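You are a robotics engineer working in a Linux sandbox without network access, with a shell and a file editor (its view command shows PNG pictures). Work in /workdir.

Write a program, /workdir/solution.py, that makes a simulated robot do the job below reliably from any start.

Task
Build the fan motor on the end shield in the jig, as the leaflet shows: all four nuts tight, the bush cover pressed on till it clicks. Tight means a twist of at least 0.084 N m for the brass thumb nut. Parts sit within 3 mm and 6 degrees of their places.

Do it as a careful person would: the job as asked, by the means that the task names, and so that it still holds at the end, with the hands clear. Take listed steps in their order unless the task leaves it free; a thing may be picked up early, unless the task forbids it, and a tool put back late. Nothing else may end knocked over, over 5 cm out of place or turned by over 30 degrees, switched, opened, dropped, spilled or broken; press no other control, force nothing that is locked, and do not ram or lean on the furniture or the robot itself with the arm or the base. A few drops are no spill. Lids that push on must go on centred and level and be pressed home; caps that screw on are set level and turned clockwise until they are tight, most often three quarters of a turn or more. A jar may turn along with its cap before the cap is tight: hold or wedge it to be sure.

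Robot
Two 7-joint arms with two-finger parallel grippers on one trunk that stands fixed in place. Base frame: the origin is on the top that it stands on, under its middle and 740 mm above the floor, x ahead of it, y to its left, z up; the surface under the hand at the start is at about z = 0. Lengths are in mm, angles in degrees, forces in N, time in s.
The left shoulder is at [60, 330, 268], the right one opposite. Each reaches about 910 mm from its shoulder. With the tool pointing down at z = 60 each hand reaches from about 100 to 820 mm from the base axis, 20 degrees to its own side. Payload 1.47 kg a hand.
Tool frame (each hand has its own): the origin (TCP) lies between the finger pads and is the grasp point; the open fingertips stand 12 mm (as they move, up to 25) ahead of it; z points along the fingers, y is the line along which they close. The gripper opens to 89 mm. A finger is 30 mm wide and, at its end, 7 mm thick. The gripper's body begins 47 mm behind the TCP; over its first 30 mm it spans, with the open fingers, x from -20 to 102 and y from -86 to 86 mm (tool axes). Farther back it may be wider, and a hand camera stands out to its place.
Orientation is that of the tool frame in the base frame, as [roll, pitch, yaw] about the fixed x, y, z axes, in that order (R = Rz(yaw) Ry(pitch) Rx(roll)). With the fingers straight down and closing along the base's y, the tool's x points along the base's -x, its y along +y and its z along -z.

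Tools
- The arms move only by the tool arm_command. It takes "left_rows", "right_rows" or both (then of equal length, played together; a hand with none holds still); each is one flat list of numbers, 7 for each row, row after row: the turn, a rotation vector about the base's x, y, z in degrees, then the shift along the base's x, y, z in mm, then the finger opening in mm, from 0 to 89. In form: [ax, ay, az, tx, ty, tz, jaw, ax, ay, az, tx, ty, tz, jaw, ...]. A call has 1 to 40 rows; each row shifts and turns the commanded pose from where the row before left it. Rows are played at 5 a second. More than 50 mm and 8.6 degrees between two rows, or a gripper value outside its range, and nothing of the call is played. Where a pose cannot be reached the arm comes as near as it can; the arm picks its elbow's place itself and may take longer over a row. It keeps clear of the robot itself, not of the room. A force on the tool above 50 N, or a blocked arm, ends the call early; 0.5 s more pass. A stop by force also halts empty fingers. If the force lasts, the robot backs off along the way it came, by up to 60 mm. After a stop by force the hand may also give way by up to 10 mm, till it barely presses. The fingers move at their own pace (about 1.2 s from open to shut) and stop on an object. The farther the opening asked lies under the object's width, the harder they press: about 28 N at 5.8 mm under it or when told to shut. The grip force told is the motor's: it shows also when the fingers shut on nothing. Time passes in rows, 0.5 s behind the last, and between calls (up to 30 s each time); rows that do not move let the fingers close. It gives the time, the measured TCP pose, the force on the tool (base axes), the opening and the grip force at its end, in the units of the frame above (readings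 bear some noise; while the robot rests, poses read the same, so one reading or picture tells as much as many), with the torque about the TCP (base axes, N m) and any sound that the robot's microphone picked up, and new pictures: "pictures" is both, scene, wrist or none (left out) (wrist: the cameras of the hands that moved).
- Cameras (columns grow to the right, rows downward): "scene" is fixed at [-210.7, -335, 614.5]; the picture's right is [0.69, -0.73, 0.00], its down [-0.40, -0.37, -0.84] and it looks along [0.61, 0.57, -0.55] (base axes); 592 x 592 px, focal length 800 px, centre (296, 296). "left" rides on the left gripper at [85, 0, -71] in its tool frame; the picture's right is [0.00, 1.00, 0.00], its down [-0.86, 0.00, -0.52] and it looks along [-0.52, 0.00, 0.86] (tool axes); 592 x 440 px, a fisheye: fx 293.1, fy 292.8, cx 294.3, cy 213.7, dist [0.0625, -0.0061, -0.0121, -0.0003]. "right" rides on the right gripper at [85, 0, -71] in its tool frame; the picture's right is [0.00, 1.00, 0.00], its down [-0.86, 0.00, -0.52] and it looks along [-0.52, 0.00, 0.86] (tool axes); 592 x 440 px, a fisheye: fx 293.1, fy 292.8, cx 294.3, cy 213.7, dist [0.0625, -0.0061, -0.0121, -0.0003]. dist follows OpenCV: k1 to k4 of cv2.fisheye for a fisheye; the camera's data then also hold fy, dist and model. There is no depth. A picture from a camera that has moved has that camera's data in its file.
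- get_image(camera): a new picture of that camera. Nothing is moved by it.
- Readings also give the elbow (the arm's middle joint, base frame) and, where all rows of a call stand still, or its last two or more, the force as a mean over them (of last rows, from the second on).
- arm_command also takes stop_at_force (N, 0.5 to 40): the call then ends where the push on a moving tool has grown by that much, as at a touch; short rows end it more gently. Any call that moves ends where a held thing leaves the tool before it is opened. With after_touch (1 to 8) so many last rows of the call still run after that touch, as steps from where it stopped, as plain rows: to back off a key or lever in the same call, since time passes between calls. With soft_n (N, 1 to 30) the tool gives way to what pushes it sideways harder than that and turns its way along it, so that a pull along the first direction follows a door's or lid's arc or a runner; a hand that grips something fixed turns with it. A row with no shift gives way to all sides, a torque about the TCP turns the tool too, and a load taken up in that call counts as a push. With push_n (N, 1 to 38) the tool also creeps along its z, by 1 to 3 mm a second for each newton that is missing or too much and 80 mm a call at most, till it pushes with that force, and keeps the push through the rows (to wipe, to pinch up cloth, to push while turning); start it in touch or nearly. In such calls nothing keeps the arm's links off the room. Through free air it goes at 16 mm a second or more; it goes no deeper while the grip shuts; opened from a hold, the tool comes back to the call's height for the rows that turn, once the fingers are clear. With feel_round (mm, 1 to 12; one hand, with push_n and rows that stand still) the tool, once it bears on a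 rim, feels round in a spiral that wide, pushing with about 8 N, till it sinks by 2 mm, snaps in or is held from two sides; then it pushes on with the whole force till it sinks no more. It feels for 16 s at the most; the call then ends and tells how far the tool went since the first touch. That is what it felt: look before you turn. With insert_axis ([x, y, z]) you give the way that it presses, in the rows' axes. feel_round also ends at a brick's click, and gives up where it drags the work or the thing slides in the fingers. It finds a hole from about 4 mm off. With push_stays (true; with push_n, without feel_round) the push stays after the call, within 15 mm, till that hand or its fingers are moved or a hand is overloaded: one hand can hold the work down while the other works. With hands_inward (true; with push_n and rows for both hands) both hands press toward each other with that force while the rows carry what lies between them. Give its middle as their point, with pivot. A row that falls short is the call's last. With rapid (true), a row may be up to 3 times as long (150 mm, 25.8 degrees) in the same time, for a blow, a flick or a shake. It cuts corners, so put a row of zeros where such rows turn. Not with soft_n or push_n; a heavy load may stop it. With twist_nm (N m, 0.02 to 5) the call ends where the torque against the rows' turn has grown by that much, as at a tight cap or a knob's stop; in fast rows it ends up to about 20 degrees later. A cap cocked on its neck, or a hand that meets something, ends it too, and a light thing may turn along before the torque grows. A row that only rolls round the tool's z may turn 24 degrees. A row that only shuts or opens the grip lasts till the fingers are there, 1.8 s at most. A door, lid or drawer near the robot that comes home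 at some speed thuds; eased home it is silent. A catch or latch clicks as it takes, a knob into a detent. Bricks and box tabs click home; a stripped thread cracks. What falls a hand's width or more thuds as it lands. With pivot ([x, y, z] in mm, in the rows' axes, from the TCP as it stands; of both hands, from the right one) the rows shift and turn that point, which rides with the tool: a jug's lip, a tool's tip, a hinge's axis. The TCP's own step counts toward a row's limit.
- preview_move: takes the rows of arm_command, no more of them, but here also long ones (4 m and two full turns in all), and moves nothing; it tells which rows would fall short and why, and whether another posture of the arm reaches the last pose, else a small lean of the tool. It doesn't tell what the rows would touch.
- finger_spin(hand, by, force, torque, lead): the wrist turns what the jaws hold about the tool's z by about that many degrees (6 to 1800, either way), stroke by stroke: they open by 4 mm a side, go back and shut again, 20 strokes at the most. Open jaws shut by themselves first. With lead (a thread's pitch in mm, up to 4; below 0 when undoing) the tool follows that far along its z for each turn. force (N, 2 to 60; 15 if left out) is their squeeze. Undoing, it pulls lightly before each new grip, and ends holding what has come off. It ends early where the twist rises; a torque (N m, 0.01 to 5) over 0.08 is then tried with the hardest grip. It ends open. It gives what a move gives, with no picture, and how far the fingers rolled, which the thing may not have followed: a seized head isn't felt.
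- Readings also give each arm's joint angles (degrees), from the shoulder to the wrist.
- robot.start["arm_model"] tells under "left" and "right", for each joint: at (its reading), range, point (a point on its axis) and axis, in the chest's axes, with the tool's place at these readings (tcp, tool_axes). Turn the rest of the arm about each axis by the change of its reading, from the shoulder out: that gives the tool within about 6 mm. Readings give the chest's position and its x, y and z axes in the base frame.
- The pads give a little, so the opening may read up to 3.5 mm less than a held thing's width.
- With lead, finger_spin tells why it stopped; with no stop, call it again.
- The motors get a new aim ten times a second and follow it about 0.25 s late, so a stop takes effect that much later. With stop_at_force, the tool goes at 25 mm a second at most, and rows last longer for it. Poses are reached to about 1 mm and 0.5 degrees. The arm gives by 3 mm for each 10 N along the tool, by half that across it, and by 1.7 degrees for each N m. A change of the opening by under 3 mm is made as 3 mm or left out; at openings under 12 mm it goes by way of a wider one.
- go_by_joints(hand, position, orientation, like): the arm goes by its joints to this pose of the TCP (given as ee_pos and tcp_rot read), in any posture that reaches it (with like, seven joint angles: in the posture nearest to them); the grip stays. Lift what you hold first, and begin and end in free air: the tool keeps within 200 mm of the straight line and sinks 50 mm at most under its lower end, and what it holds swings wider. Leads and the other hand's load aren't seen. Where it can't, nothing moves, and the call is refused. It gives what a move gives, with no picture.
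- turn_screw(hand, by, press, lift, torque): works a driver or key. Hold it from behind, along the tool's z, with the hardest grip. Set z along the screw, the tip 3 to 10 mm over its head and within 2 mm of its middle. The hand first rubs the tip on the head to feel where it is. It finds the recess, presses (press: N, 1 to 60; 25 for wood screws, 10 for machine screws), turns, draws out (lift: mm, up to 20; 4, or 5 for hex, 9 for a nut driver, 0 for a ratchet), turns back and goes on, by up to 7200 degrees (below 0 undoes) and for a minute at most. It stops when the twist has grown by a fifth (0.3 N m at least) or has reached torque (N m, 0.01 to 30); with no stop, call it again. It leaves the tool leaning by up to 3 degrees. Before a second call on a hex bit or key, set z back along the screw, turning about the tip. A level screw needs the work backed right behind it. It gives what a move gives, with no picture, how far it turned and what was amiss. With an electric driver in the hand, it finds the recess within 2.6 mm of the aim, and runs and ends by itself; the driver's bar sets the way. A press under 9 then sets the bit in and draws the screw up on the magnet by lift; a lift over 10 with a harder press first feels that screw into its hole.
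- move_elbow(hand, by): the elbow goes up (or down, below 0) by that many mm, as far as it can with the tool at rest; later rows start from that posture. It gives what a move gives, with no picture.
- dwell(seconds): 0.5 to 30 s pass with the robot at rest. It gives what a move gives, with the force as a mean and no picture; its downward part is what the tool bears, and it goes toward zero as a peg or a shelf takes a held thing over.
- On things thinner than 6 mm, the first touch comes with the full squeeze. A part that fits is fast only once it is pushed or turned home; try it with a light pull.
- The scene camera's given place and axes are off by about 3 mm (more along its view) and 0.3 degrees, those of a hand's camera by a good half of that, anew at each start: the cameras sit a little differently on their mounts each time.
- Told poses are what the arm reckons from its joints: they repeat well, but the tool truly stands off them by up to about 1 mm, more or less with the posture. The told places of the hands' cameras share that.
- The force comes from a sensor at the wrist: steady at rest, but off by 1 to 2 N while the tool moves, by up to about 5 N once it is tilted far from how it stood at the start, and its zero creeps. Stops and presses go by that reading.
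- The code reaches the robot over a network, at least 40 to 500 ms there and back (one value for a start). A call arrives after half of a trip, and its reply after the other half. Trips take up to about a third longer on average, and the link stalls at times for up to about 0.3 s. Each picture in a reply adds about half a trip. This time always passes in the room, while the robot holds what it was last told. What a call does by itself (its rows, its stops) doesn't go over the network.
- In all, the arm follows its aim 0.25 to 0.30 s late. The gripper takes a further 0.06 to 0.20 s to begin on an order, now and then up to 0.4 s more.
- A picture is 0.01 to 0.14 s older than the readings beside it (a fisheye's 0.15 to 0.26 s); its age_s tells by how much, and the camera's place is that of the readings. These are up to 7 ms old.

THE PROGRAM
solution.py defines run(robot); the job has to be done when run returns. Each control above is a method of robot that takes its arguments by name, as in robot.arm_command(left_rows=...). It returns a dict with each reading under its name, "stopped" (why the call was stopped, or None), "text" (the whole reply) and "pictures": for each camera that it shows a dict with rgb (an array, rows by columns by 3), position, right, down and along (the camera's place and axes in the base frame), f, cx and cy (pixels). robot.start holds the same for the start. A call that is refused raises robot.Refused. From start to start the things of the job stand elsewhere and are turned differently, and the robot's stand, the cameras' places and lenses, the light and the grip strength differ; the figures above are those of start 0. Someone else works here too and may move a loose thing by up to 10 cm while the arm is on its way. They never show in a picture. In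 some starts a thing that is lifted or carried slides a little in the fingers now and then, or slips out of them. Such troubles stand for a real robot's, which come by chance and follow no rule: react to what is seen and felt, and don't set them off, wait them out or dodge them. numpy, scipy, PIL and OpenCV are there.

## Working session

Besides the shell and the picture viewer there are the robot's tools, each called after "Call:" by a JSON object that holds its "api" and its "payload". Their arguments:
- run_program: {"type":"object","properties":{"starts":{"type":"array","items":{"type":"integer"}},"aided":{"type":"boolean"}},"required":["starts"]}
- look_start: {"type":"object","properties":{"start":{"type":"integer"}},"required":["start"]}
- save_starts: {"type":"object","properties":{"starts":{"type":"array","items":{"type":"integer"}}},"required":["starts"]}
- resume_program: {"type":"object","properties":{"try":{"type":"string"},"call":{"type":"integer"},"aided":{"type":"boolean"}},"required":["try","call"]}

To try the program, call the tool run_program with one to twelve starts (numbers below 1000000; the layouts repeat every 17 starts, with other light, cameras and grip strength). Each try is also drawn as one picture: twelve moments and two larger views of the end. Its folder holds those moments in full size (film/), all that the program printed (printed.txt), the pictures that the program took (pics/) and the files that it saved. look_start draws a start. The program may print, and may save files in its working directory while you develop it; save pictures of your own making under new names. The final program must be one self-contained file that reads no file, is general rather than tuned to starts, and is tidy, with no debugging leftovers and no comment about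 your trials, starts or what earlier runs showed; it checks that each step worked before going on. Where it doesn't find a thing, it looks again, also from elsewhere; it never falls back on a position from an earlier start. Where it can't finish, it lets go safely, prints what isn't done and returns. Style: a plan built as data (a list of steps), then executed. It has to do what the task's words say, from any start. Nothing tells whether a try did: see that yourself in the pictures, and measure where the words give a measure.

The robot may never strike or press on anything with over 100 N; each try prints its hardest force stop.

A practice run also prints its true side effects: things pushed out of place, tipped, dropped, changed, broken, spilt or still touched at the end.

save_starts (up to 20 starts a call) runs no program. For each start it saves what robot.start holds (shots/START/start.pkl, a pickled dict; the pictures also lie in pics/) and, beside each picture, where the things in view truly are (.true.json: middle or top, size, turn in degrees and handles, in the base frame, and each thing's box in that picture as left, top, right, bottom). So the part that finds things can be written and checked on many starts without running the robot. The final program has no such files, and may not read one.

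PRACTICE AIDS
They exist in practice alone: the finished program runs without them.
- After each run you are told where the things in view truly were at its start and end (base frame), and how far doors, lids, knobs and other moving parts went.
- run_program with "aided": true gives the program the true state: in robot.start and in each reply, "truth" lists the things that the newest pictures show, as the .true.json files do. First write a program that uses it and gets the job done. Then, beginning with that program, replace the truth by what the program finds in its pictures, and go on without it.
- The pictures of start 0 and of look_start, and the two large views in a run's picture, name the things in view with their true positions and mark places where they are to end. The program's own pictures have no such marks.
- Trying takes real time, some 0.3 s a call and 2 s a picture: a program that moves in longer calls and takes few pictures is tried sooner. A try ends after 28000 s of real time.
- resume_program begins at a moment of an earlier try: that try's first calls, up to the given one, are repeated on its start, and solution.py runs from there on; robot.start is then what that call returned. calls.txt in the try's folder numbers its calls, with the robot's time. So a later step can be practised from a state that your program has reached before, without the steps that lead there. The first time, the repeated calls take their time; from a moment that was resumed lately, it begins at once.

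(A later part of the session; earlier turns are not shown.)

```bash
cd /workdir; cat src/f_job.py | sed -n 1,420p
```

```text
# ---------------------------------------------------------------- the job

GIVE = 0.25                 # how far the arm gives along the tool, in mm for each newton


class Job:
    def __init__(self, robot):
        self.arms = self.left, self.right = Arm(robot, "left"), Arm(robot, "right")
        self.troubles = (Trouble, robot.Refused)
        self.bench = None
        self.last_seen = frame((300, 0, 0))
        self.vain_searches = 0

    # ------------------------------------------------------------ looking round

    def survey(self, parts):
        """Finds the jig, the leaflet and the parts."""
        shots = {arm: [] for arm in self.arms}
        self.bench = Bench(self.arms, *self.find_furniture(shots), parts)
        for arm in self.arms:
            homes = [arm.pose_at(azimuth * arm.side, 260, 340) for azimuth in range(60, -46, -15)]
            arm.home = next((pose for pose in homes if self.bench.admits(arm, pose, 88, 40)), arm.pose)
            self.park(arm)
        for arm in self.arms:
            outward = [(azimuth * arm.side, radius, 300, 0, 15)
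                       for radius, azimuth in product((330, 260), range(35, -16, -10))]
            shots[arm] += self.shoot(arm, outward, 40)
            of_jig = [shot for twist in (-90, 0, 90) for shot in self.shoot_jig(arm, twist)]
            arm.calibrate(of_jig, self.bench.motor)
            shots[arm] += of_jig
        views = [View(*shot, arm.mount) for arm in self.arms for shot in shots[arm]]
        nearest = min(views, key=lambda view: norm(view.tool[:3, 3] - self.bench.motor.middle))
        self.bench.motor = nearest.fit(self.bench.motor, (3, 3, 0, 0, 0, 1), [nearest.hand])[0]
        self.bench.notice(views)

    def find_furniture(self, shots):
        """The poses of the jig and the leaflet, as seen from high above. An arm stretches as it turns
        inward, which keeps its elbow off the walls."""
        for arm in (self.right, self.left):
            arm.rise(max(5, 345 - arm.pose[2, 3]), 40)
            arm.go_by_joints(arm.pose_at(-15 * arm.side, 270, 340))
        for azimuths in ((60, 15), (75, 40, 0)):
            for arm, azimuth in product(self.arms, azimuths):
                with suppress(*self.troubles):
                    arm.go_by_joints(arm.pose_at(-azimuth * arm.side, 310 + 1.5 * azimuth, 300, 0, 15))
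                shots[arm].append(arm.shoot())
            views = [View(*shot, arm.mount) for arm in self.arms for shot in shots[arm]]
            jig = find_jig(views)
            leaflet = None if jig is None else find_leaflet(views, jig)
            if leaflet is not None:
                return jig, leaflet
        raise Trouble("the jig and the leaflet are not in sight")

    def shoot(self, arm, stances, margin):
        """A shot from the first of these stances that leaves the open hand that much room, as a list."""
        for pose in (arm.pose_at(*stance) for stance in stances):
            if arm.reaches(pose, 3) and self.bench.admits(arm, pose, 88, margin) and self.can_go(arm, 88, pose):
                with suppress(*self.troubles):
                    self.travel(arm, pose, 88)
                    return [arm.shoot()]
        return []

    def shoot_jig(self, arm, twist):
        azimuth, distance = arm.stance(self.bench.motor.pose)[:2]
        radii = sorted(range(280, 581, 20), key=lambda radius: abs(radius - distance))
        return self.shoot(arm, [(azimuth, radius, 175, twist) for radius in radii], 15)

    def find(self, part):
        """The loose things of that kind. Where none is known, looks round the bench and at the rack's posts."""
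        bench = self.bench
        outlooks = [(arm, (azimuth, 330, 280, twist, 10)) for twist in (0, 70, -70)
                    for arm in self.arms for azimuth in range(-90 + twist // 5, 91, 36)]
        outlooks.sort(key=lambda outlook: apart(outlook[0].pose_at(*outlook[1]), self.last_seen))
        for arm, stance in outlooks:
            if bench.of_kind(part):
                break
            for shot in self.shoot(arm, [stance], 30):
                bench.notice([View(*shot, arm.mount)])
        if not bench.of_kind(part):
            self.vain_searches += 1
            bench.loose += [ring for ring in bench.rings if ring.part is part]
        if self.vain_searches > 2:
            raise Impasse(f"the {part.name} is not to be seen")
        return bench.of_kind(part) or self.find(part)

    # ------------------------------------------------------------ getting about

    def go(self, arm, goal):
        if arm.elbow_aside > 50:
            arm.raise_elbow()
        with suppress(arm.robot.Refused):
            for route in self.bench.routes(arm, arm.pose, goal, arm.width, arm.hold):
                if arm.previews(arm.swing(*route), arm.jaw):
                    return arm.sweep(route)
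        arm.barred.append(goal)
        raise Trouble(f"the {arm.name} arm has no clear way")

    def park(self, arm):
        if stride(arm.pose, arm.home) > 10:
            self.go(arm, arm.home)

    def make_way(self, arm):
        for other in self.arms:
            if other is not arm:
                self.park(other)

    def can_go(self, arm, opening, *goals):
        """Whether the robot says that an arm gets through these poses; the answer is kept for the last one."""
        if any(stride(goals[-1], pose) < 15 for pose in arm.allowed):
            return True
        self.make_way(arm)
        passes = arm.previews(arm.swing(*map(arm.stance, (arm.pose, *goals))), min(opening, 88))
        (arm.allowed if passes else arm.barred).append(goals[-1])
        return passes

    def travel(self, arm, goal, opening=None):
        self.make_way(arm)
        if opening and abs(opening - arm.jaw) > 1:
            arm.grip(opening)
        self.go(arm, goal)

    # ------------------------------------------------------------ taking and setting down

    def choose(self, arms, things, step):
        for thing, move in islice(self.bench.moves(arms, things, step), 200):
            clear = above(move.grasp, move.hold)
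            ways = ((raised(clear, 75), clear, move.grasp), (raised(move.release, 75), move.release))
            opening = move.hold.width + OPENING
            if self.bench.connects(thing, move) and all(self.can_go(move.arm, opening, *way) for way in ways):
                return thing, move
        raise Trouble(f"the {step.part.name} is out of reach")

    def approach(self, step):
        """Goes over a part of the kind needed, until a picture from there shows exactly where it is."""
        thing = None
        for _ in range(6):
            seen_before = thing is not None
            if not seen_before:
                thing, move = self.choose(self.arms, self.find(step.part), step)
            self.last_seen = thing.pose
            self.travel(move.arm, above(move.grasp, move.hold), move.hold.width + OPENING)
            thing = self.bench.inspect(move.arm.look(), thing)
            if thing is not None:
                thing, move = self.choose([move.arm], [thing], step)
                if seen_before or stride(move.arm.pose, above(move.grasp, move.hold)) < 60:
                    return thing, move
        raise Trouble(f"the {step.part.name} is not clearly seen")

    def fetch(self, step):
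        """Gets a part upright into a hand that reaches its seat, shifting it or standing it up first if need be."""
        for _ in range(8):
            thing, move = self.approach(step)
            if not self.take(thing, move):
                continue
            if move.hold.useful and thing.upright:
                return move
            self.set_down(move.arm, move.release)
        raise Trouble(f"the {step.part.name} does not come to stand")

    def take(self, thing, move):
        """Picks a thing up. A nut that turns out to be the other way round is left for another grasp."""
        arm, hold = move.arm, move.hold
        clear = above(move.grasp, hold)
        self.travel(arm, clear, hold.width + OPENING)
        try:
            if not arm.follow([move.grasp], 4, touch=5):
                raise Trouble(f"the fingers met something at the {thing.part.name}")
            if thing.part is NUT and hold.useful and not thing.ends_known:
                nut = replace(hold.load.moved(move.grasp), ends_known=True)
                if hollowness(arm.look(), nut) > 0.3:
                    self.bench.loose[self.bench.loose.index(thing)] = nut.flipped()
                    return False
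            if thing.bounds[1][2] < 8:
                arm.follow([raised(move.grasp, -4)], 0.7, touch=3)
            self.bench.loose.remove(thing)
            if not arm.close_on(hold):
                raise Trouble(f"the fingers did not close on the {thing.part.name}")
            off = (inv(arm.pose) @ move.grasp)[:3, 3] * (1, 0, 1)
            arm.hold = replace(arm.hold, load=hold.load.moved(frame(off)))
            return True
        finally:
            arm.follow([clear], 8)

    def check_load(self, arm):
        """Looks whether the held thing has slid down in the fingers, and returns the picture."""
        view = arm.look()
        seen, _ = view.fit(arm.load, (0.3, 0.3, 3, 0, 0, 0), [view.hand], arm.pose)
        slide = (seen.middle - arm.load.middle) @ arm.pose[:3, 2]
        if slide > 1.5:
            arm.hold = replace(arm.hold, load=arm.hold.load.moved(frame((0, 0, slide))))
        return view

    def set_down(self, arm, release):
        self.travel(arm, raised(release, 30))
        if arm.follow([raised(release, 8)], 5, touch=4):
            arm.follow([raised(release, -3)], 0.7, touch=2)
        self.bench.loose.append(arm.let_go(OPENING).settled())
        self.last_seen = release
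        arm.rise(45, 8)

    # ------------------------------------------------------------ fitting

    def fit(self, step):
        """Fetches a part and fits it. Where it does not go in, it is tried again from another side. Where it
        gets loose over the motor, it is taken anew: to be worked in if it was on its way into its seat,
        or else to go back to the bench, as it may have toppled."""
        move = self.fetch(step)
        arm, hold = move.arm, move.arm.hold
        arm.snapped = False
        others = [pose for pose in self.bench.seatings(arm, hold, step, 3) if turn_between(pose, move.release) > 45]
        lower = self.insert
        for release in (move.release, move.release, *others[:1], move.release):
            lowered = False
            try:
                if lowered := lower(arm, release, step):
                    step.finish(self, arm, step)
                    break
                self.withdraw(arm)
            except self.troubles as trouble:
                if arm.hold or apart(arm.pose, release) > 50:
                    raise
                guided = lowered or step.sway or arm.pose[2, 3] - release[2, 3] < step.mouth - step.seat[2] + 3
                entered = guided and apart(arm.pose, release) < 9
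                if not self.retake(arm, hold, release, step) or not entered:
                    raise
                print(f"Taking it anew: {trouble}.")
                lower = self.work_in
        else:
            raise Trouble(f"the {step.part.name} does not go down into its seat")
        self.bench.build(step)
        self.withdraw(arm)

    def retake(self, arm, hold, release, step):
        """Closes the fingers over a part's seat, which centres it if it is there. Tells whether it is."""
        arm.grip(max(arm.jaw, hold.width + step.slack))
        self.withdraw(arm)
        grasp = raised(self.seated(hold, release, step), max(step.rest, 0.8 * step.drop))
        openings = [hold.width + slack for slack in (18, 12)
                    if Body(hand_shape(round(hold.width + slack)), raised(grasp, 2)).clears(self.bench.motor, 1)]
        over = raised(grasp, max(self.bench.motor.bounds[1][2], step.mouth + step.part.height) + 45 - grasp[2, 3])
        self.travel(arm, over, max([hold.width + step.slack, *openings]))
        arm.follow([grasp], 3, touch=4)
        return arm.close_on(hold, max(hold.width - 6, 0))

    def withdraw(self, arm):
        """Rises until the fingers and what they hold are over the motor's top."""
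        lowest = min(arm.pose[2, 3] - 25, arm.load.bounds[0][2] if arm.hold else np.inf)
        if lowest < self.bench.motor.bounds[1][2] + 15:
            arm.rise(self.bench.motor.bounds[1][2] + 20 - lowest, 8)

    def height(self, arm, step):
        """How far the held part's foot is over its seat."""
        return arm.load.pose[2, 3] - apply(self.bench.motor.pose, step.seat)[2]

    def seated(self, hold, near, step):
        """The hand's pose with a part in its seat, square with the jig and turned about as that pose."""
        jig = self.bench.motor.pose
        facing = bearing(near[:3, 1]) + 90
        facing -= wrap(facing - bearing(jig[:3, 0]), 90)
        return hold.bringing(apply(jig, step.seat), facing, hold.upright_lean)

    def way_in(self, arm, release, step):
        """Looks at the motor from close by, and returns the hand's way down from where the held part first
        meets it. A part that goes over the shaft meets the shaft where that leans."""
        bench = self.bench
        self.travel(arm, bench.lookout(release, arm.hold))
        view = self.check_load(arm)
        blockers = [view.hand, arm.load]
        bench.motor, share = view.fit(bench.motor, (1.2, 1.2, 0, 0, 0, 0.5), blockers)
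        if share < 0.3:
            raise Trouble("the motor is not clearly seen")
        seated = self.seated(arm.hold, release, step)
        entry, bottom = raised(seated, step.mouth - step.seat[2]), raised(seated, step.drop or -3)
        if not step.sway:
            return entry, bottom
        aside = find_tip(view, bench.motor.pose, step.sway, blockers)
        return aside @ entry, aside @ raised(entry, -4), raised(entry, -11), bottom

    def insert(self, arm, release, step):
        """Lowers the held part, feeling round where it is held up. Tells whether it has come to its seat."""
        entry, *way, bottom = self.way_in(arm, release, step)
        arm.follow([raised(entry, arm.pose[2, 3] - entry[2, 3])])
        if not arm.follow([raised(entry, 4)], 5, touch=4):
            return False
        for reach in (2.5, 3.5, 4, None):
            if arm.follow([*way, bottom], 1.5, touch=4) or self.height(arm, step) < step.rest + 1.2 or not reach:
                break
            arm.rest(3, push_n=step.force, feel_round=reach)
            if self.height(arm, step) < step.rest + 1.2:
                break
            way = [pose for pose in way if pose[2, 3] < arm.pose[2, 3] - 3][-1:]
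            if not way:
                bottom = raised(arm.pose, bottom[2, 3] - arm.pose[2, 3])
        return (self.height(arm, step) < max(step.rest, step.drop) + 2.5
                and apart(arm.pose, self.seated(arm.hold, release, step)) < 7)

    def work_in(self, arm, release, step):
        """Pushes in a part that is about its seat already, unless it is one that falls into it."""
        if not step.drop:
            arm.rest(3, push_n=step.force, feel_round=2.5)
        return True

    def release(self, arm, step):
        arm.let_go(step.slack)

    def touch_top(self, arm, step, opening):
        """Lets the part go and sets the fingertips on its top. Returns the hand's height for when it is home."""
        arm.rise(GIVE * max(arm.borne, 0), 2)
        arm.let_go(step.slack)
        home = apply(self.bench.motor.pose, step.seat)[2] + step.part.height + reach_of_tips(opening)
        arm.rise(home + 9 - arm.pose[2, 3], 8)
        arm.grip(opening)
        arm.follow([raised(arm.pose, -11)], 1, touch=4)
        return home

    def pat_down(self, arm, step):
        home = self.touch_top(arm, step, 19)
        if arm.pose[2, 3] > home + 2.5:
            arm.rest(6, push_n=10)
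        if arm.pose[2, 3] > home + 2.5:
            raise Trouble(f"the {step.part.name} does not lie flat")

    def press_home(self, arm, step):
        home = self.touch_top(arm, step, 12)
        for force in (25, 38, 38):
            arm.rest(6, push_n=force)
            if arm.pose[2, 3] < home + 1.5:
                return
        raise Trouble(f"the {step.part.name} does not go home")

    def snap_on(self, arm, step):
        self.touch_top(arm, step, 16)
        for force in (15, 25, 32, 38, 38):
            arm.rest(6, push_n=force)
            if arm.snapped:
                return
        raise Impasse(f"the {step.part.name} does not click")

    def screw_tight(self, arm, step):
        """Spins a nut down. Where the spinning leaves the arm askew, the hand rises off the nut and comes anew."""
        seated = self.seated(arm.hold, arm.pose, step)
        arm.hold = None
        for _ in range(8):
            stopped = arm.read(arm.robot.finger_spin(hand=arm.name, by=1800, lead=0.7, torque=0.12))["stopped"]
            arm.jaw = arm.width
            if stopped and "torque asked for" in stopped:
                return
            if arm.width < 10:
                raise Trouble(f"the {step.part.name} is not on its stud")
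            if stopped or arm.elbow_aside > 60:
                grasp = raised(seated, max(arm.pose[2, 3] - seated[2, 3], 0))
                arm.grip(20)
                self.withdraw(arm)
                self.go(arm, raised(grasp, 55))
                arm.follow([grasp], 4, touch=4)
        raise Impasse(f"the {step.part.name} does not get tight")

    # ------------------------------------------------------------ when something goes wrong

    def recover(self):
        """Gets the hands clear, and sets down what they still hold."""
        for arm in self.arms:
            if stride(arm.pose, arm.home) > 10 and apart(arm.pose, self.bench.motor.pose) < 70:
                self.withdraw(arm)
            if arm.hold:
                arm.hold = replace(arm.hold, useful=False)
                for release in islice(self.bench.settings(arm, arm.hold, arm.load), 30):
                    if self.can_go(arm, arm.hold.width + OPENING, raised(release, 60), release):
                        self.set_down(arm, release)
                        break
                else:
                    raise Trouble(f"there is no room to set down the {arm.hold.load.part.name}")

    def carry_out(self, step):
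        """Fits a part, with fresh tries where something goes wrong."""
        self.vain_searches = 0
        for tries_left in reversed(range(9)):
            for arm in self.arms if tries_left % 3 == 2 else ():
                arm.allowed, arm.barred = [], []
            try:
                self.recover()
                return self.fit(step)
            except self.troubles as trouble:
                if not tries_left:
                    raise
                print(f"Trying again: {trouble}.")

    def leave(self):
        """Sets down what is still held, and parks the arms as far as they can be."""
        with suppress(*self.troubles):
            self.recover()
        for arm in self.arms:
            with suppress(*self.troubles):
                self.park(arm)


@dataclass(frozen=True)
class Step:
    part: Part
    seat: tuple             # where its foot ends, in the jig's axes
    mouth: float            # the height of its foot when it first meets the motor
    finish: object          # what is done once it is lowered
    sway: float = 0         # how far aside the shaft's tip may lean, if it goes over the shaft
    rest: float = 0         # how far over its seat it comes to rest by itself
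    drop: float = 0         # how far over its seat it is let go, where the fingers have no room
    force: float = 8        # with which it is pushed in
    slack: float = 6        # how far the fingers open


PLAN = [
    Step(CAPACITOR, (46, 0, 24), 34.5, Job.release),
    Step(BUSH, (0, 0, 25), 29, Job.press_home, force=20),
    Step(FELT, (0, 0, 29), 38, Job.pat_down),
    Step(STATOR, (0, 0, 32), 87, Job.release),
    Step(ROTOR, (0, 0, 26.5), 73, Job.release, slack=10),
    Step(SPACER, (0, 0, 65), 126.5, Job.release, sway=3.7, drop=6),
    Step(WASHER, (0, 0, 77), 126.5, Job.release, sway=3.7),
    Step(FRONT_SHIELD, (0, 0, 64), 109.5, Job.release, sway=3.7),
    *(Step(NUT, (*STUDS[stud], 84), 95, Job.screw_tight, rest=4.5) for stud in (0, 2, 1, 3)),
    Step(BUSH, (0, 0, 85), 126.5, Job.press_home, sway=3.7, force=20),
```

```bash
cd /workdir; sed -n 420,440p src/f_job.py; cat src/d_arm.py
```

```text
    Step(BUSH, (0, 0, 85), 126.5, Job.press_home, sway=3.7, force=20),
    Step(FELT, (0, 0, 89), 98, Job.pat_down),
    Step(COVER, (0, 0, 84), 110, Job.snap_on, sway=1, rest=4),
    Step(COLLAR, (0, 0, 101), 126.5, Job.release, sway=1),
]


def run(robot):
    job, steps = Job(robot), list(PLAN)
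    try:
        job.survey([step.part for step in steps])
        while steps:
            job.carry_out(steps[0])
            del steps[0]
    except (Impasse, *job.troubles) as trouble:
        print(f"Stopped: {trouble}. Not fitted: {', '.join(step.part.name for step in steps)}.")
    if all(arm.home is not None for arm in job.arms):
        job.leave()
# ---------------------------------------------------------------- the arms

@dataclass(frozen=True, eq=False)
class Hold:
    """A thing in the fingers."""
    load: Thing             # in tool axes
    width: float
    lean: float             # of the hand, when the thing is as it was found
    useful: bool            # it can be fitted or stood up from this hold, not only shifted

    @property
    def upright_lean(self):
        axis = self.load.pose[:3, 2]
        return bearing((-axis[2], axis[0]))

    def bringing(self, place, facing, lean):
        """The hand's pose with the thing's foot over a place, and its lowest point at that height."""
        turned = hand_pose((0, 0, 0), facing, lean)
        thing = self.load.moved(turned)
        return frame(np.subtract(place, (*thing.pose[:2, 3], thing.bounds[0][2]))) @ turned


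def hold_of(thing, piece, turn, lean, aside, depth, useful, cramped):
    """The hold on a piece of a thing, with the hand turned so far from its long way, and the piece so far from
    the pads' middle line and their end. The pads stay clear of the bench, which may leave the hold shallow."""
    bulk = wireframe(piece)
    height = thing.part.grip + depth if thing.upright else bulk[:, 2].mean()
    way = thing.pose[:3, 2 if thing.lying else 1]
    hand = hand_pose(apply(thing.pose, (0, 0, height)), bearing(way) + turn, lean)
    width = np.ptp(apply(inv(hand) @ thing.pose, bulk)[:, 1])
    tips = reach_of_tips(width)
    hand = hand @ frame((-aside, 0, depth - tips))
    lift = max(0, 1.8 - apply(hand, [(-15, 0, tips), (15, 0, tips)])[:, 2].min())
    load = thing.moved(inv(raised(hand, lift)))
    most = 8 if thing.lying and not aside else 4 if cramped else 2.5
    return Hold(load, width, lean, useful) if np.ptp(load.points[:, 1]) < 70 and (useful or lift < most) else None


def holds(thing, useful, cramped=False):
    """Ways to take a thing as it rests, the handiest first. In a cramped spot it may be held less deep,
    a small one that lies on its side across its corners, and a lying rotor by its shaft."""
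    turns = (0, 180, 90, 270) if thing.lying else (0, 90) if thing.part.symmetry == 180 else (0,)
    if cramped and thing.lying and thing.part.height < 20:
        turns += (45, 135, 225, 315)
    if not useful:
        leans = sorted(range(-40, 51, 10), key=abs)
        asides = (0, -5, 5, -10.5, 10.5) if cramped else (0, -10.5, 10.5)
        ways = [(turn, lean, aside, 5) for lean in leans for turn in turns
                for aside in sorted(asides, key=lambda aside: abs(aside + 0.4 * lean))]
    elif thing.upright:
        ways = [(turn, 0, 0, 0) for turn in turns]
    else:
        ways = [(0, -20, 0, 8) if thing.part is ROTOR else (0, 0, -11, 8)]
    piece = LONG_END if thing.part is ROTOR and thing.upright else thing.shape[:1]
    options = [(piece, *way) for way in ways]
    if thing.part is ROTOR and thing.lying and cramped and not useful:
        options += [(LONG_END, turn, lean, aside, depth) for turn, lean, aside, depth in ways if abs(lean) <= 30]
    return [hold for option in options if (hold := hold_of(thing, *option, useful, cramped))]


class Arm:
    """A stance of an arm is the azimuth and the radius of the TCP from the arm's base, its height,
    the twist of the hand from that azimuth, and the hand's lean. Its pose is the one measured;
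    its aim is the one commanded, from which rows count."""

    def __init__(self, robot, name):
        self.robot, self.name = robot, name
        self.side = 1 if name == "left" else -1
        self.base = np.array([60, 330 * self.side, 0])
        self.mount = CAMERA
        self.home = None
        self.hold = None
        self.jaw = 88
        self.snapped = False    # a snap has been heard since this was last cleared
        self.allowed = []       # poses that the robot has said that the arm reaches
        self.barred = []        # poses that the arm has turned out not to reach
        self.read(robot.start)

    def read(self, reply):
        turn = Rotation.from_euler("xyz", reply[f"{self.name}_tcp_rot"], degrees=True)
        self.pose = self.aim = frame(reply[f"{self.name}_ee_pos"], turn.as_rotvec(degrees=True))
        self.width = reply[f"{self.name}_width"]
        self.squeeze = reply[f"{self.name}_finger_force"]
        self.joints = reply[f"{self.name}_joint angles"]
        self.elbow = reply[f"{self.name}_elbow"]
        self.borne = reply[f"{self.name}_contact_force"][2]
        self.snapped |= "snap" in str(reply.get("heard"))
        return reply

    @property
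    def load(self):
        return self.hold.load.moved(self.pose)

    @property
    def elbow_aside(self):
        """How far the elbow stands out of the upright plane through the shoulder and the wrist."""
        return abs(np.cross(unit((apply(self.pose, WRIST_POINT) - self.base) * (1, 1, 0)), self.elbow - self.base)[2])

    def pose_at(self, azimuth, radius, height, twist=0, lean=0):
        return hand_pose(self.base + radius * heading(azimuth) + (0, 0, height), azimuth + twist, lean)

    def stance(self, pose):
        way = pose[:3, 3] - self.base
        twist = wrap(bearing(pose[:3, 1]) + 90 - bearing(way))
        if pose is self.pose:
            twist += 360 * round((self.side * self.joints[6] - twist) / 360)
        return np.array([bearing(way), norm(way[:2]), way[2], twist, bearing((-pose[2, 2], pose[2, 0]))])

    def swing(self, *stances):
        """Poses along the way through these stances."""
        return [self.pose_at(*stance) for start, end in pairwise(stances) for stance in np.linspace(start, end, 12)]

    def stretches_to(self, pose, margin=0):
        to_shoulder = apply(inv(pose), self.base + SHOULDER) - WRIST_POINT
        span = np.hypot(norm(to_shoulder[:2]) - CRANK, to_shoulder[2])
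        return apply(pose, WRIST_POINT)[2] > 85 and 104 + 3 * margin < span < 635

    def reaches(self, pose, margin):
        azimuth, _, _, twist, _ = self.stance(pose)
        behind_post = any(x < 50 and y * self.side < 0 for x, y, _ in apply(pose, [(0, 0, 0), WRIST_POINT]))
        from_other_base = apply(pose, [WRIST_POINT, CAMERA[:3, 3]]) - self.base * (1, -1, 1)
        return (abs(azimuth) < 170 and abs(twist) <= 145 - 2 * margin and not behind_post
                and norm(from_other_base[:, :2], axis=1).min() > min(130 * margin - 195, 210)
                and self.stretches_to(pose, margin) and all(stride(pose, other) > 5 for other in self.barred))

    def posture(self, pose):
        """The joint angles that give a pose with the elbow straight up."""
        tool = pose[:3, [2, 1, 0]] * (1, -1, 1)
        wrist = apply(pose, WRIST_POINT) - self.base - SHOULDER
        ahead = wrist
        for _ in range(10):
            point = wrist - CRANK * unit(ahead - tool[:, 0] * (ahead @ tool[:, 0]))
            azimuth, slope, span = bearing(point), bearing((norm(point[:2]), point[2])), norm(point)
            upper = slope + corner(UPPER_ARM, span, FOREARM) + 10.2
            lower = slope - corner(FOREARM, span, UPPER_ARM) - 12.7
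            forearm = Rotation.from_euler("ZY", (azimuth, -lower), degrees=True).as_matrix()
            ahead = forearm[:, 0]
        roll, bend, spin = Rotation.from_matrix(forearm.T @ tool).as_euler("XYX", degrees=True)
        return [-self.side * azimuth, 90 - upper, 0, upper - lower, -self.side * roll, bend, -self.side * spin]

    def elbow_at(self, pose):
        """About where the elbow stands when it is straight up."""
        wrist = apply(pose, WRIST_POINT) - self.base - SHOULDER
        span = norm(wrist[:2]) - CRANK, wrist[2]
        ahead, up, _ = UPPER_ARM * heading(bearing(span) + corner(UPPER_ARM, norm(span), FOREARM))
        return self.base + SHOULDER + ahead * heading(bearing(wrist)) + (0, 0, up)

    def rows(self, poses, opening):
        """The argument that takes this arm through the poses."""
        rows = [[*Rotation.from_matrix(end[:3, :3] @ start[:3, :3].T).as_rotvec(degrees=True),
                 *(end - start)[:3, 3], opening] for start, end in pairwise([self.aim, *poses])]
        return {f"{self.name}_rows": np.round(rows, 3).ravel().tolist()}

    def previews(self, poses, opening):
        """Whether the robot says that it can go through these poses."""
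        picks = np.linspace(0, len(poses) - 1, min(len(poses), 40)).round().astype(int)
        reply = self.robot.preview_move(**self.rows([poses[pick] for pick in picks], opening))
        return "fall short" not in reply["text"]

    def check(self, reply):
        """Reads a move's reply, and finds out whether the held thing has slipped: out of the fingers,
        or so far down that they have caught a narrower piece of it."""
        self.read(reply)
        if self.hold and (self.width < self.hold.width - 5 or self.squeeze < 0.3):
            load, caught = self.hold.load, self.width > 10 and self.squeeze > 10
            self.hold = replace(self.hold, load=load.moved(frame((0, 0, 15))), width=self.width) if caught else None
            raise Trouble(f"the {load.part.name} has slipped")
        return reply

    def play(self, poses, **options):
        reply = self.check(self.robot.arm_command(**self.rows(poses, self.jaw), **options))
        if not reply["stopped"] and "push_n" not in options and stride(self.pose, poses[-1]) < 2.5:
            self.aim = poses[-1]
        return reply

    def rest(self, rows, **options):
        return self.play([self.aim] * rows, **options)

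    def follow(self, poses, step=40, touch=None):
        """Goes along the poses. Tells whether it came to their end without a touch of that force."""
        options = {"stop_at_force": touch} if touch else {}
        for _ in range(5):
            poses = glide([self.aim, *poses], step)[1:]
            stopped = self.play(poses[:40], **options)["stopped"]
            if stopped and "left the tool" not in stopped:
                if touch:
                    return False
                raise Trouble(f"the {self.name} arm was stopped: {stopped}")
            if not stopped and len(poses) <= 40 and stride(self.pose, poses[-1]) < 5:
                return True
            poses = poses[np.argmin([stride(self.pose, pose) for pose in poses[:40]]):]
        self.barred.append(poses[-1])
        raise Trouble(f"the {self.name} arm does not get there")

    def rise(self, height, step=15):
        self.follow([raised(self.aim, height)], step)

    def grip(self, opening):
        self.jaw = min(opening, 88)
        self.rest(1)

    def close(self, opening):
        """Shuts the fingers on a thing, and waits until they are at rest."""
        self.grip(opening)
        for _ in range(5):
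            before = self.width
            self.rest(3)
            if abs(self.width - before) < 0.7:
                return

    def close_on(self, hold, opening=0):
        """Takes that hold, if the fingers come to rest on a thing of its width. If not, they open again.
        A felt ring is held lightly, as a hard squeeze pinches it to what it sits round."""
        before = self.jaw
        opening, hardest = (hold.width - 2.2, 17) if hold.load.part is FELT else (opening, np.inf)
        self.close(opening)
        least = hold.width - 4.5 if hold.useful else 0.55 * hold.width
        if least < self.width < hold.width + 2.5 and 0.3 < self.squeeze < hardest:
            self.hold = replace(hold, width=min(hold.width, self.width + 2))
        else:
            self.grip(before)
        return self.hold is not None

    def let_go(self, slack):
        thing, width, self.hold = self.load, self.hold.width, None
        self.grip(width + slack)
        return thing

    def raise_elbow(self):
        self.check(self.robot.move_elbow(hand=self.name, by=200))

    def go_by_joints(self, pose):
        orientation = Rotation.from_matrix(pose[:3, :3]).as_euler("xyz", degrees=True)
        reply = self.check(self.robot.go_by_joints(hand=self.name, position=pose[:3, 3].tolist(),
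                                                   orientation=orientation.tolist(), like=self.posture(pose)))
        if stride(self.pose, pose) > 15:
            raise Trouble(f"the {self.name} arm was stopped: {reply['stopped']}")
        if stride(self.pose, pose) < 2.5:
            self.aim = pose

    def sweep(self, stances):
        """Goes through the stances. Where the hand turns, it goes by the joints, so that the elbow stays up,
        in hops short enough to keep to the way."""
        for start, end in pairwise(stances):
            azimuth, radius, height, twist, lean = abs(end - start)
            if azimuth + twist + lean > 12:
                leaning = max(abs(start[4]), abs(end[4]))
                hops = max(azimuth / 60, np.hypot(radius, height) / 130, twist * leaning / 1700, lean / 20)
                for stance in np.linspace(start, end, int(hops) + 2)[1:]:
                    self.go_by_joints(self.pose_at(*stance))
            elif stride(self.pose, self.pose_at(*end)) > 2:
                self.follow([self.pose_at(*end)])

    def shoot(self):
        return self.rest(2, pictures="wrist")["pictures"][self.name], self.pose, self.width

    def look(self):
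        return View(*self.shoot(), self.mount)

    def calibrate(self, shots, jig):
        """Finds how the camera sits on its mount: what that is off by shifts the jig another way in each shot."""
        for spread in (4, 3, 1.5):
            effects, shifts = [0.05 * np.eye(5)], [np.zeros(5)]
            for view in (View(*shot, self.mount) for shot in shots):
                seen, share = view.fit(jig, (spread, spread, spread, 0, 0, 1), [view.hand])
                effects.append(share ** 2 * np.c_[view.tool[:3, :3], np.eye(3, 2)])
                shifts.append(share ** 2 * (seen.pose - jig.pose)[:3, 3])
            error = np.linalg.lstsq(np.vstack(effects), np.concatenate(shifts), rcond=None)[0]
            self.mount, jig = frame(-error[:3]) @ self.mount, jig.moved(frame((*error[3:], 0)))
```

```bash
cd /workdir; cat src/b_models.py; cat src/e_bench.py
```

```text
# ---------------------------------------------------------------- the hand, the bench and the parts

CAMERA = frame((85, 0, -70.5), (0, -31.15, 0)) @ frame(turn=(0, 0, 90))
WRIST_POINT = (0, 0, -247)
SHOULDER = (0, 0, 268)      # from an arm's base
UPPER_ARM, FOREARM, CRANK = 297.7, 351.2, 76
STUDS = ((-23, -23), (-23, 23), (23, 23), (23, -23))


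def reach_of_tips(width):
    """How far the fingertips stand ahead of the TCP."""
    return np.sqrt(55 ** 2 - (width / 2 - 9) ** 2) - 30.04


@lru_cache(maxsize=None)
def hand_shape(width):
    half, tip = width / 2, reach_of_tips(width)
    knuckle = max(60, half + 42)
    finger = [((-15, 15), (half, half + 7), (tip - 40, tip)),
              ((-9, 9), (half, half + 13), (tip - 55, tip - 9)),
              ((-11, 11), (half, half + 26), (tip - 62, tip - 34)),
              ((-11, 11), (half, knuckle), (-80, tip - 50))]
    return (*(Block(x, side, z) for x, y, z in finger for side in (y, (-y[1], -y[0]))),
            Block((-21, 21), (-52, 52), (-80, -47)), Block((-38, 38), (-52, 52), (-165, -80)),
            Block((-55, -30), (-18, 18), (-123, -80)), Block((38, 112), (-17, 17), (-125, -78)),
            Round(50, -290, -165))


ROBOT = (*(solid for y in (-330, 330) for solid in (Round(64, 0, 16, 60, y), Round(50, 0, 200, 60, y),
                                                    Round(62, 200, 340, 60, y),
                                                    Block((-30, 20), (y - 22, y + 22), (20, 75)))),
         Round(48, 0, 85), Block((-110, 73), (-27, 27), (85, 110)),
         *(Round(32, 110 + 50 * rung, 160 + 50 * rung, -10 - 15 * rung) for rung in range(10)))
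JIG = (Block((-54.4, 74.4), (-69.4, 69.4), (0, 20)), Block((-41.6, 41.6), (-41.6, 41.6), (20, 28)),
       *(Round(3.5, 20, 20.5, x, y) for x in (-45, 65) for y in (-60, 60)))
REAR_SHIELD = (Block((35.3, 56.7), (-21.3, 21.3), (24, 34.5)), Round(11.4, 24, 29, bore=8.7),
               *(Round(5, 24, 40.7, x, y) for x, y in STUDS), *(Round(2, 40.7, 95, x, y) for x, y in STUDS))
SHAFT_TIP = (Round(3.8, 100, 124.1), Round(2.6, 125.5, 125.5), Round(2.8, 125.5, 125.5))
LONG_END = (Round(3.8, 55, 98.5),)
RACK = (Block((104, 136), (130, 306), (0, 8)), Round(5, 8, 25, 120, 165),
        Round(9, 8, 28, 120, 220), Round(9, 8, 28, 120, 275), Block((-2, 42), (238, 282), (0, 14)))
WALLS = (Block((435, 600), (-900, 900), (0, 900)), Block((-500, 600), (615, 800), (0, 900)),
         Block((-500, 600), (-1000, -860), (0, 900)), Block((150, 435), (-900, -650), (0, 130)))
BEYOND_BENCH = (Block((-900, -365), (-1200, 1200), (-5, 1)),)
LEAFLET = tuple(Block((10 * rung - 4, 196), (-211, 211), (20 * rung, 20 * rung + 20)) for rung in range(14))


@dataclass(frozen=True, eq=False)
class Part:
    name: str
    shape: tuple            # standing the right way up, with the middle of its foot at the origin
    tone: tuple             # against that of the bench mat
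    grip: float             # the height of the fingertips over its foot
    symmetry: int = 0       # the least turn about z that leaves it the same; 0 if it is round
    reversible: bool = False

    @property
    def height(self):
        return max(wireframe(self.shape)[:, 2])

    @lru_cache(maxsize=None)
    def resting(self):
        """For each side that it may rest on, the ways in which it may be turned."""
        sides = [((0, 0, 0), range(0, self.symmetry or 1, 15))]
        if self.height > 10:
            sides.append(((0, 90, 0), range(0, 360, 10 if self.height > 50 else 20)))
        if self.symmetry == 180:
            sides.append(((90, 0, 0), range(0, 180, 15)))
        return [[Thing(self.shape, frame(turn=(0, 0, yaw)) @ frame(turn=tip), self).settled() for yaw in yaws]
                for tip, yaws in sides]


@dataclass(frozen=True, eq=False)
class Thing(Body):
    part: Part
    ends_known: bool = False

    @property
    def upright(self):
        return self.pose[2, 2] > 0.7

    @property
    def lying(self):
        return abs(self.pose[2, 2]) <= 0.7

    @property
    def on_post(self):
        return self.upright and self.pose[2, 3] > 10

    def flipped(self):
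        """The thing with its ends swapped."""
        middle = apply(self.pose, wireframe(self.shape[:1]).mean(0) * (0, 0, 1))
        return self.moved(frame(middle, (0, 0, 180) if self.lying else 180 * self.pose[:3, 0]) @ frame(-middle))

    def twins(self):
        """The thing in each pose that looks the same."""
        if not self.lying:
            return [replace(self, pose=self.pose @ frame(turn=(0, 0, yaw)))
                    for yaw in range(0, 360, self.part.symmetry or 15)]
        either_way = self.part.reversible or self.part is NUT and not self.ends_known
        return [self, self.flipped()] if either_way else [self]

    def settled(self):
        """The thing as it comes to rest on the bench."""
        axis = self.pose[:3, 2]
        normal = np.cross(axis, unit(axis * ((1, 1, 0) if self.lying else (0, 0, 1))))
        turn = unit(normal) * np.degrees(np.arcsin(norm(normal)))
        thing = self.moved(frame(self.middle, turn) @ frame(-self.middle))
        return thing.moved(frame((0, 0, -thing.bounds[0][2])))


CAPACITOR = Part("capacitor", (Block((-7.5, 7.5), (-17.8, 17.8), (0, 26.5)),
                               *(Block((-0.4, 0.4), (y - 2.4, y + 2.4), (26.5, 31)) for y in (-10, 10))),
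                 (-0.55, 0.18, 0.09), 15, 180)
BUSH = Part("bush", (Round(7.7, 0, 12.8, bore=4.8),), (-0.3, 0.42, -0.26), 6.5, reversible=True)
FELT = Part("felt ring", (Round(13.4, 0, 5.9, bore=8.8),), (0.4, 0.27, -0.05), -0.5, reversible=True)
STATOR = Part("stator", (Block((-29, 29), (-29, 29), (8.2, 32.2)), Round(24.5, 0, 40.7, bore=19.6),
                         *(Round(2.65, 32.2, 32.2, x, y) for x, y in STUDS)), (-0.45, 0.43, -0.04), 14, 90)
ROTOR = Part("rotor", (Round(15.2, 13.7, 37.6), Round(3.8, 0, 98.5)), (0, 0.17, 0.13), 80)
SPACER = Part("spacer", (Round(7.3, 0, 11.9, bore=4.6),), (-0.3, -0.08, 0.38), 3, reversible=True)
WASHER = Part("washer", (Round(10.5, 0, 3, bore=4.7),), (-0.1, 0.6, -0.05), -1, reversible=True)
FRONT_SHIELD = Part("front shield", (Block((-29, 29), (-29, 29), (17, 20.3)), Round(11.2, 20.3, 25, bore=9.2),
                                     *(Round(5, 0, 17, x, y) for x, y in STUDS),
                                     *(Round(2.4, 20.3, 20.3, x, y) for x, y in STUDS)), (0.38, 0.19, 0.13), 13, 90)
NUT = Part("nut", (Round(6.3, 0, 17),), (-0.1, 0.3, -0.42), 7)
COVER = Part("cover", (Round(17, 0, 16.4, bore=5.1),), (-0.5, 0.18, 0.12), 8)
COLLAR = Part("collar", (Round(9, 0, 15.9, bore=4.5),), (0.48, 0.2, 0.09), 4, reversible=True)
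RINGS_ON_POSTS = ((WASHER, (120, 165, 20)), (FELT, (120, 220, 20)), (FELT, (120, 275, 20)))
# ---------------------------------------------------------------- the bench, and ways to move about on it

WRIST = (Round(60, -60, 200),)
ELBOW = 105                 # the room that an elbow needs round it
OPENING = 12                # how much wider than a thing the fingers come down on it


@dataclass(frozen=True, eq=False)
class Move:
    """An arm takes a thing at one pose and lets it go at another."""
    arm: Arm
    hold: Hold
    grasp: np.ndarray
    release: np.ndarray


def exists(options):
    return any(True for _ in options)


def above(grasp, hold):
    """The grasp, drawn back until the fingers are well clear of the thing."""
    return grasp @ frame((0, 0, hold.load.bounds[0][2] - 55))


class Bench:
    """Keeps track of what stands where."""

    def __init__(self, arms, jig, leaflet, parts):
        self.arms = arms
        places = ((ROBOT, np.eye(4)), (RACK + WALLS + BEYOND_BENCH, jig), (LEAFLET, leaflet))
        self.room = [Body((solid,), pose) for shape, pose in places for solid in shape]
        self.walls = Body(WALLS, jig)
        self.motor = Body(JIG + REAR_SHIELD, jig)
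        self.rings = [Thing(part.shape, jig @ frame(place), part) for part, place in RINGS_ON_POSTS]
        self.loose = list(self.rings)
        self.unfitted = list(parts)

    def of_kind(self, part):
        return [thing for thing in self.loose if thing.part is part]

    def missing(self):
        parts = list(self.unfitted)
        for thing in self.loose:
            if thing.part in parts:
                parts.remove(thing.part)
        return parts

    def notice(self, views):
        """Forgets the things that these pictures show to be gone, and adds the missing ones that they show."""
        searches = [Search(view, [*self.room, self.motor, *self.rings]) for view in views]
        self.loose = [thing for thing in self.loose if not any(search.misses(thing) for search in searches)]
        self.loose += identify(searches, self.missing(), self.loose)

    def inspect(self, view, thing):
        """Where exactly a thing is, by a picture from close by; None if it is not there."""
        self.loose.remove(thing)
        if not thing.on_post:
            self.notice([view])
        near = [new for new in self.of_kind(thing.part) if new.distance(thing.middle) < 12]
        roughly, score = examine(view, near[0] if near else thing, thing)
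        if score < (0.5 if thing.on_post else 0.3):
            return None
        seen, _ = examine(view, roughly, thing)
        if seen.lying:
            seen = max(seen.twins(), key=lambda twin: twin.pose[:3, 2] @ thing.pose[:3, 2])
        seen = replace(seen, ends_known=thing.ends_known and seen.pose[:3, 2] @ thing.pose[:3, 2] > 0.8)
        self.loose = [other for other in self.loose if other not in near[:1]] + [seen]
        return seen

    def build(self, step):
        shape = self.motor.shape + tuple(solid.shifted(*step.seat) for solid in step.part.shape)
        self.motor = Body(shape, self.motor.pose)
        self.unfitted.remove(step.part)

    def is_clear(self, movers, margin, but=None):
        bodies = [body for body in (self.motor, *self.loose, *self.room) if body is not but]
        return all(mover.clears(body, margin) for mover in movers for body in bodies)

    def admits(self, arm, pose, opening, margin, but=None):
        """Whether an arm may have its hand at that pose."""
        movers = [Body(hand_shape(round(opening)), pose)]
        wrist = apply(pose, WRIST_POINT)
        if wrist[2] < 200:
            movers.append(Body(WRIST, frame(wrist)))
        return (movers[0].bounds[0][2] > 1 and self.walls.distance(arm.elbow_at(pose)) > ELBOW
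                and self.is_clear(movers, margin, but))

    def routes(self, arm, origin, goal, opening, hold, but=None):
        """Clear ways between two poses as lists of stances: up, across and down, the lowest first. They keep
        further off things away from their ends."""
        start, end = arm.stance(origin), arm.stance(goal)

        def passable(pose):
            margin = min(12, 1.5 + 0.2 * min(apart(pose, other) + 2 * turn_between(pose, other)
                                             for other in (origin, goal)))
            loads = [hold.load.moved(pose)] if hold else []
            return (arm.stretches_to(pose) and self.admits(arm, pose, opening, margin, but)
                    and self.is_clear(loads, margin, but) and all(load.bounds[0][2] > margin for load in loads))

        def climb(stance, height, detour, low):
            azimuth, radius, z, twist, lean = stance
            bend = (azimuth, detour, z, twist, lean) if low else (azimuth, radius, max(z, height), twist, lean)
            top = (azimuth, detour or radius, max(z, height), twist, min(lean, 0) if detour is None else 0)
            return [stance, np.array(bend), np.array(top)]

        def routes_by(*manner):
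            for height in range(max(60, int(min(start[2], end[2]))), 370, 25):
                stances = climb(start, height, *manner) + climb(end, height, *manner)[::-1]
                if all(arm.stretches_to(pose, 14) for pose in arm.swing(*stances[2:4])) and all(
                        passable(pose) for pose in glide(arm.swing(*stances), 15) if stride(pose, origin) > 20):
                    yield stances

        for detour, low in ((None, False), (0, False), (250, False), (400, False), (400, True), (300, True)):
            yield from islice(routes_by(detour, low), 0, 5, 4)

    def grasps(self, arm, thing, hold, margin):
        """The clear poses in which an arm gets this hold of a thing, the least twisted first."""
        poses = [twin.pose @ inv(hold.load.pose) for twin in thing.twins()]
        for grasp in sorted(poses, key=lambda pose: abs(arm.stance(pose)[3])):
            way = glide([grasp, above(grasp, hold), raised(above(grasp, hold), 75)], 20)
            if arm.reaches(above(grasp, hold), margin) and all(
                    arm.reaches(pose, margin) and self.admits(arm, pose, hold.width + OPENING, margin, thing)
                    for pose in way):
                yield grasp

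    def lookout(self, release, hold):
        """The pose over the motor from which the camera sees both the held thing and its seat."""
        rise = self.motor.bounds[1][2] + 20 - hold.load.moved(release).bounds[0][2]
        return raised(release, rise) @ frame((-hold.width / 2 - 10, 0, 0))

    def seatings(self, arm, hold, step, margin):
        """The clear poses in which an arm has the held part in its seat."""
        jig = self.motor.pose
        poses = [hold.bringing(apply(jig, step.seat), bearing(jig[:3, 0]) + facing, 0)
                 for facing in range(0, 360, 90)]
        for release in sorted(poses, key=lambda pose: abs(arm.stance(pose)[3])):
            if abs(wrap(bearing((inv(jig) @ release @ hold.load.pose)[:3, 0]), step.part.symmetry or 1)) > 10:
                continue
            way = (release, raised(release, 50), self.lookout(release, hold))
            hand = Body(hand_shape(round(hold.width + step.slack)), raised(release, step.drop + 2))
            if hand.clears(self.motor, 0.5) and all(
                    arm.reaches(pose, margin) and self.admits(arm, pose, hold.width + OPENING, margin, self.motor)
                    for pose in way):
                yield release

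    def fitters(self, step, margin):
        """The arms and holds that get a standing part into its seat."""
        ways = product(self.arms, holds(step.part.resting()[0][0], True))
        return [(arm, hold) for arm, hold in ways if exists(self.seatings(arm, hold, step, margin))]

    def settings(self, arm, hold, thing):
        """The clear poses in which an arm sets the held thing down, tipped up if the hold allows."""
        tips = hold.useful and not thing.upright
        lean = hold.lean if not tips else hold.upright_lean if thing.part is ROTOR else 68
        twists = (60, -60, 90, -90) if tips else (0, 45, -45, 90, -90, 120, -120)
        spots = product(range(-90, 91, 8), range(400 if tips else 280, 530, 40))
        for azimuth, radius in sorted(spots, key=lambda spot: apart(arm.pose_at(*spot, 0), thing.pose)):
            spot = arm.pose_at(azimuth, radius, 0)[:3, 3]
            patch = Body((Round(hold.width / 2, 0, 150),), frame(spot))
            if not (self.is_clear([patch], 30, thing) and all(patch.clears(body, 60) for body in self.room)):
                continue
            for twist in twists:
                release = hold.bringing(spot, azimuth + twist, lean)
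                release = raised(release, max(0, 1.5 - Body(hand_shape(18), release).bounds[0][2]))
                if self.is_clear([hold.load.moved(release).settled()], 20, thing) and all(
                        arm.reaches(pose, 10) and self.admits(arm, pose, hold.width + OPENING, 10, thing)
                        for pose in (release, raised(release, 30))):
                    yield release

    def is_handy(self, thing, fitters):
        """Whether an arm can take a thing a stage further from there."""
        ways = fitters if thing.upright else product(self.arms, holds(thing, True))
        return any(exists(self.grasps(arm, thing, hold, 10)) for arm, hold in ways)

    def connects(self, thing, move):
        """Whether the arm has a clear way to a thing, and on from there with it."""
        arm, hold = move.arm, move.hold
        clear = above(move.grasp, hold)
        goal = self.lookout(move.release, hold) if hold.useful and thing.upright else raised(move.release, 30)
        return (exists(self.routes(arm, arm.pose, clear, hold.width + OPENING, None))
                and exists(self.routes(arm, clear, goal, hold.width, hold, thing)))

    def moves(self, arms, things, step):
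        """The ways to get one of these things a stage nearer to its seat, the best first. Of like things,
        the one nearest to the motor is taken first, before the motor grows in its way."""
        roomy = self.fitters(step, 3)
        fitters = roomy or self.fitters(step, 2)
        if not fitters:
            raise Trouble(f"the seat of the {step.part.name} is out of reach")
        things = sorted(things, key=lambda thing: (not thing.upright, apart(thing.pose, self.motor.pose)))
        for thing, (useful, margin) in product(things, (*product((True, False), (10, 3)), (True, 2), (False, 2))):
            ends = (thing.pose, self.motor.pose)
            handiest = sorted(arms, key=lambda arm: sum(abs(arm.stance(pose)[1] - 400) for pose in ends))
            for hold, arm in product(holds(thing, useful, cramped=margin < 3), handiest):
                for grasp in islice(self.grasps(arm, thing, hold, margin), 2):
                    if useful and thing.upright:
                        releases = self.seatings(arm, hold, step, margin if roomy else 2)
                    else:
                        releases = (release for release in self.settings(arm, hold, thing)
                                    if self.is_handy(hold.load.moved(release).settled(), fitters))
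                    for release in islice(releases, 4):
                        yield thing, Move(arm, hold, grasp, release)
                        if not arm.reaches(grasp, margin):
                            break
```

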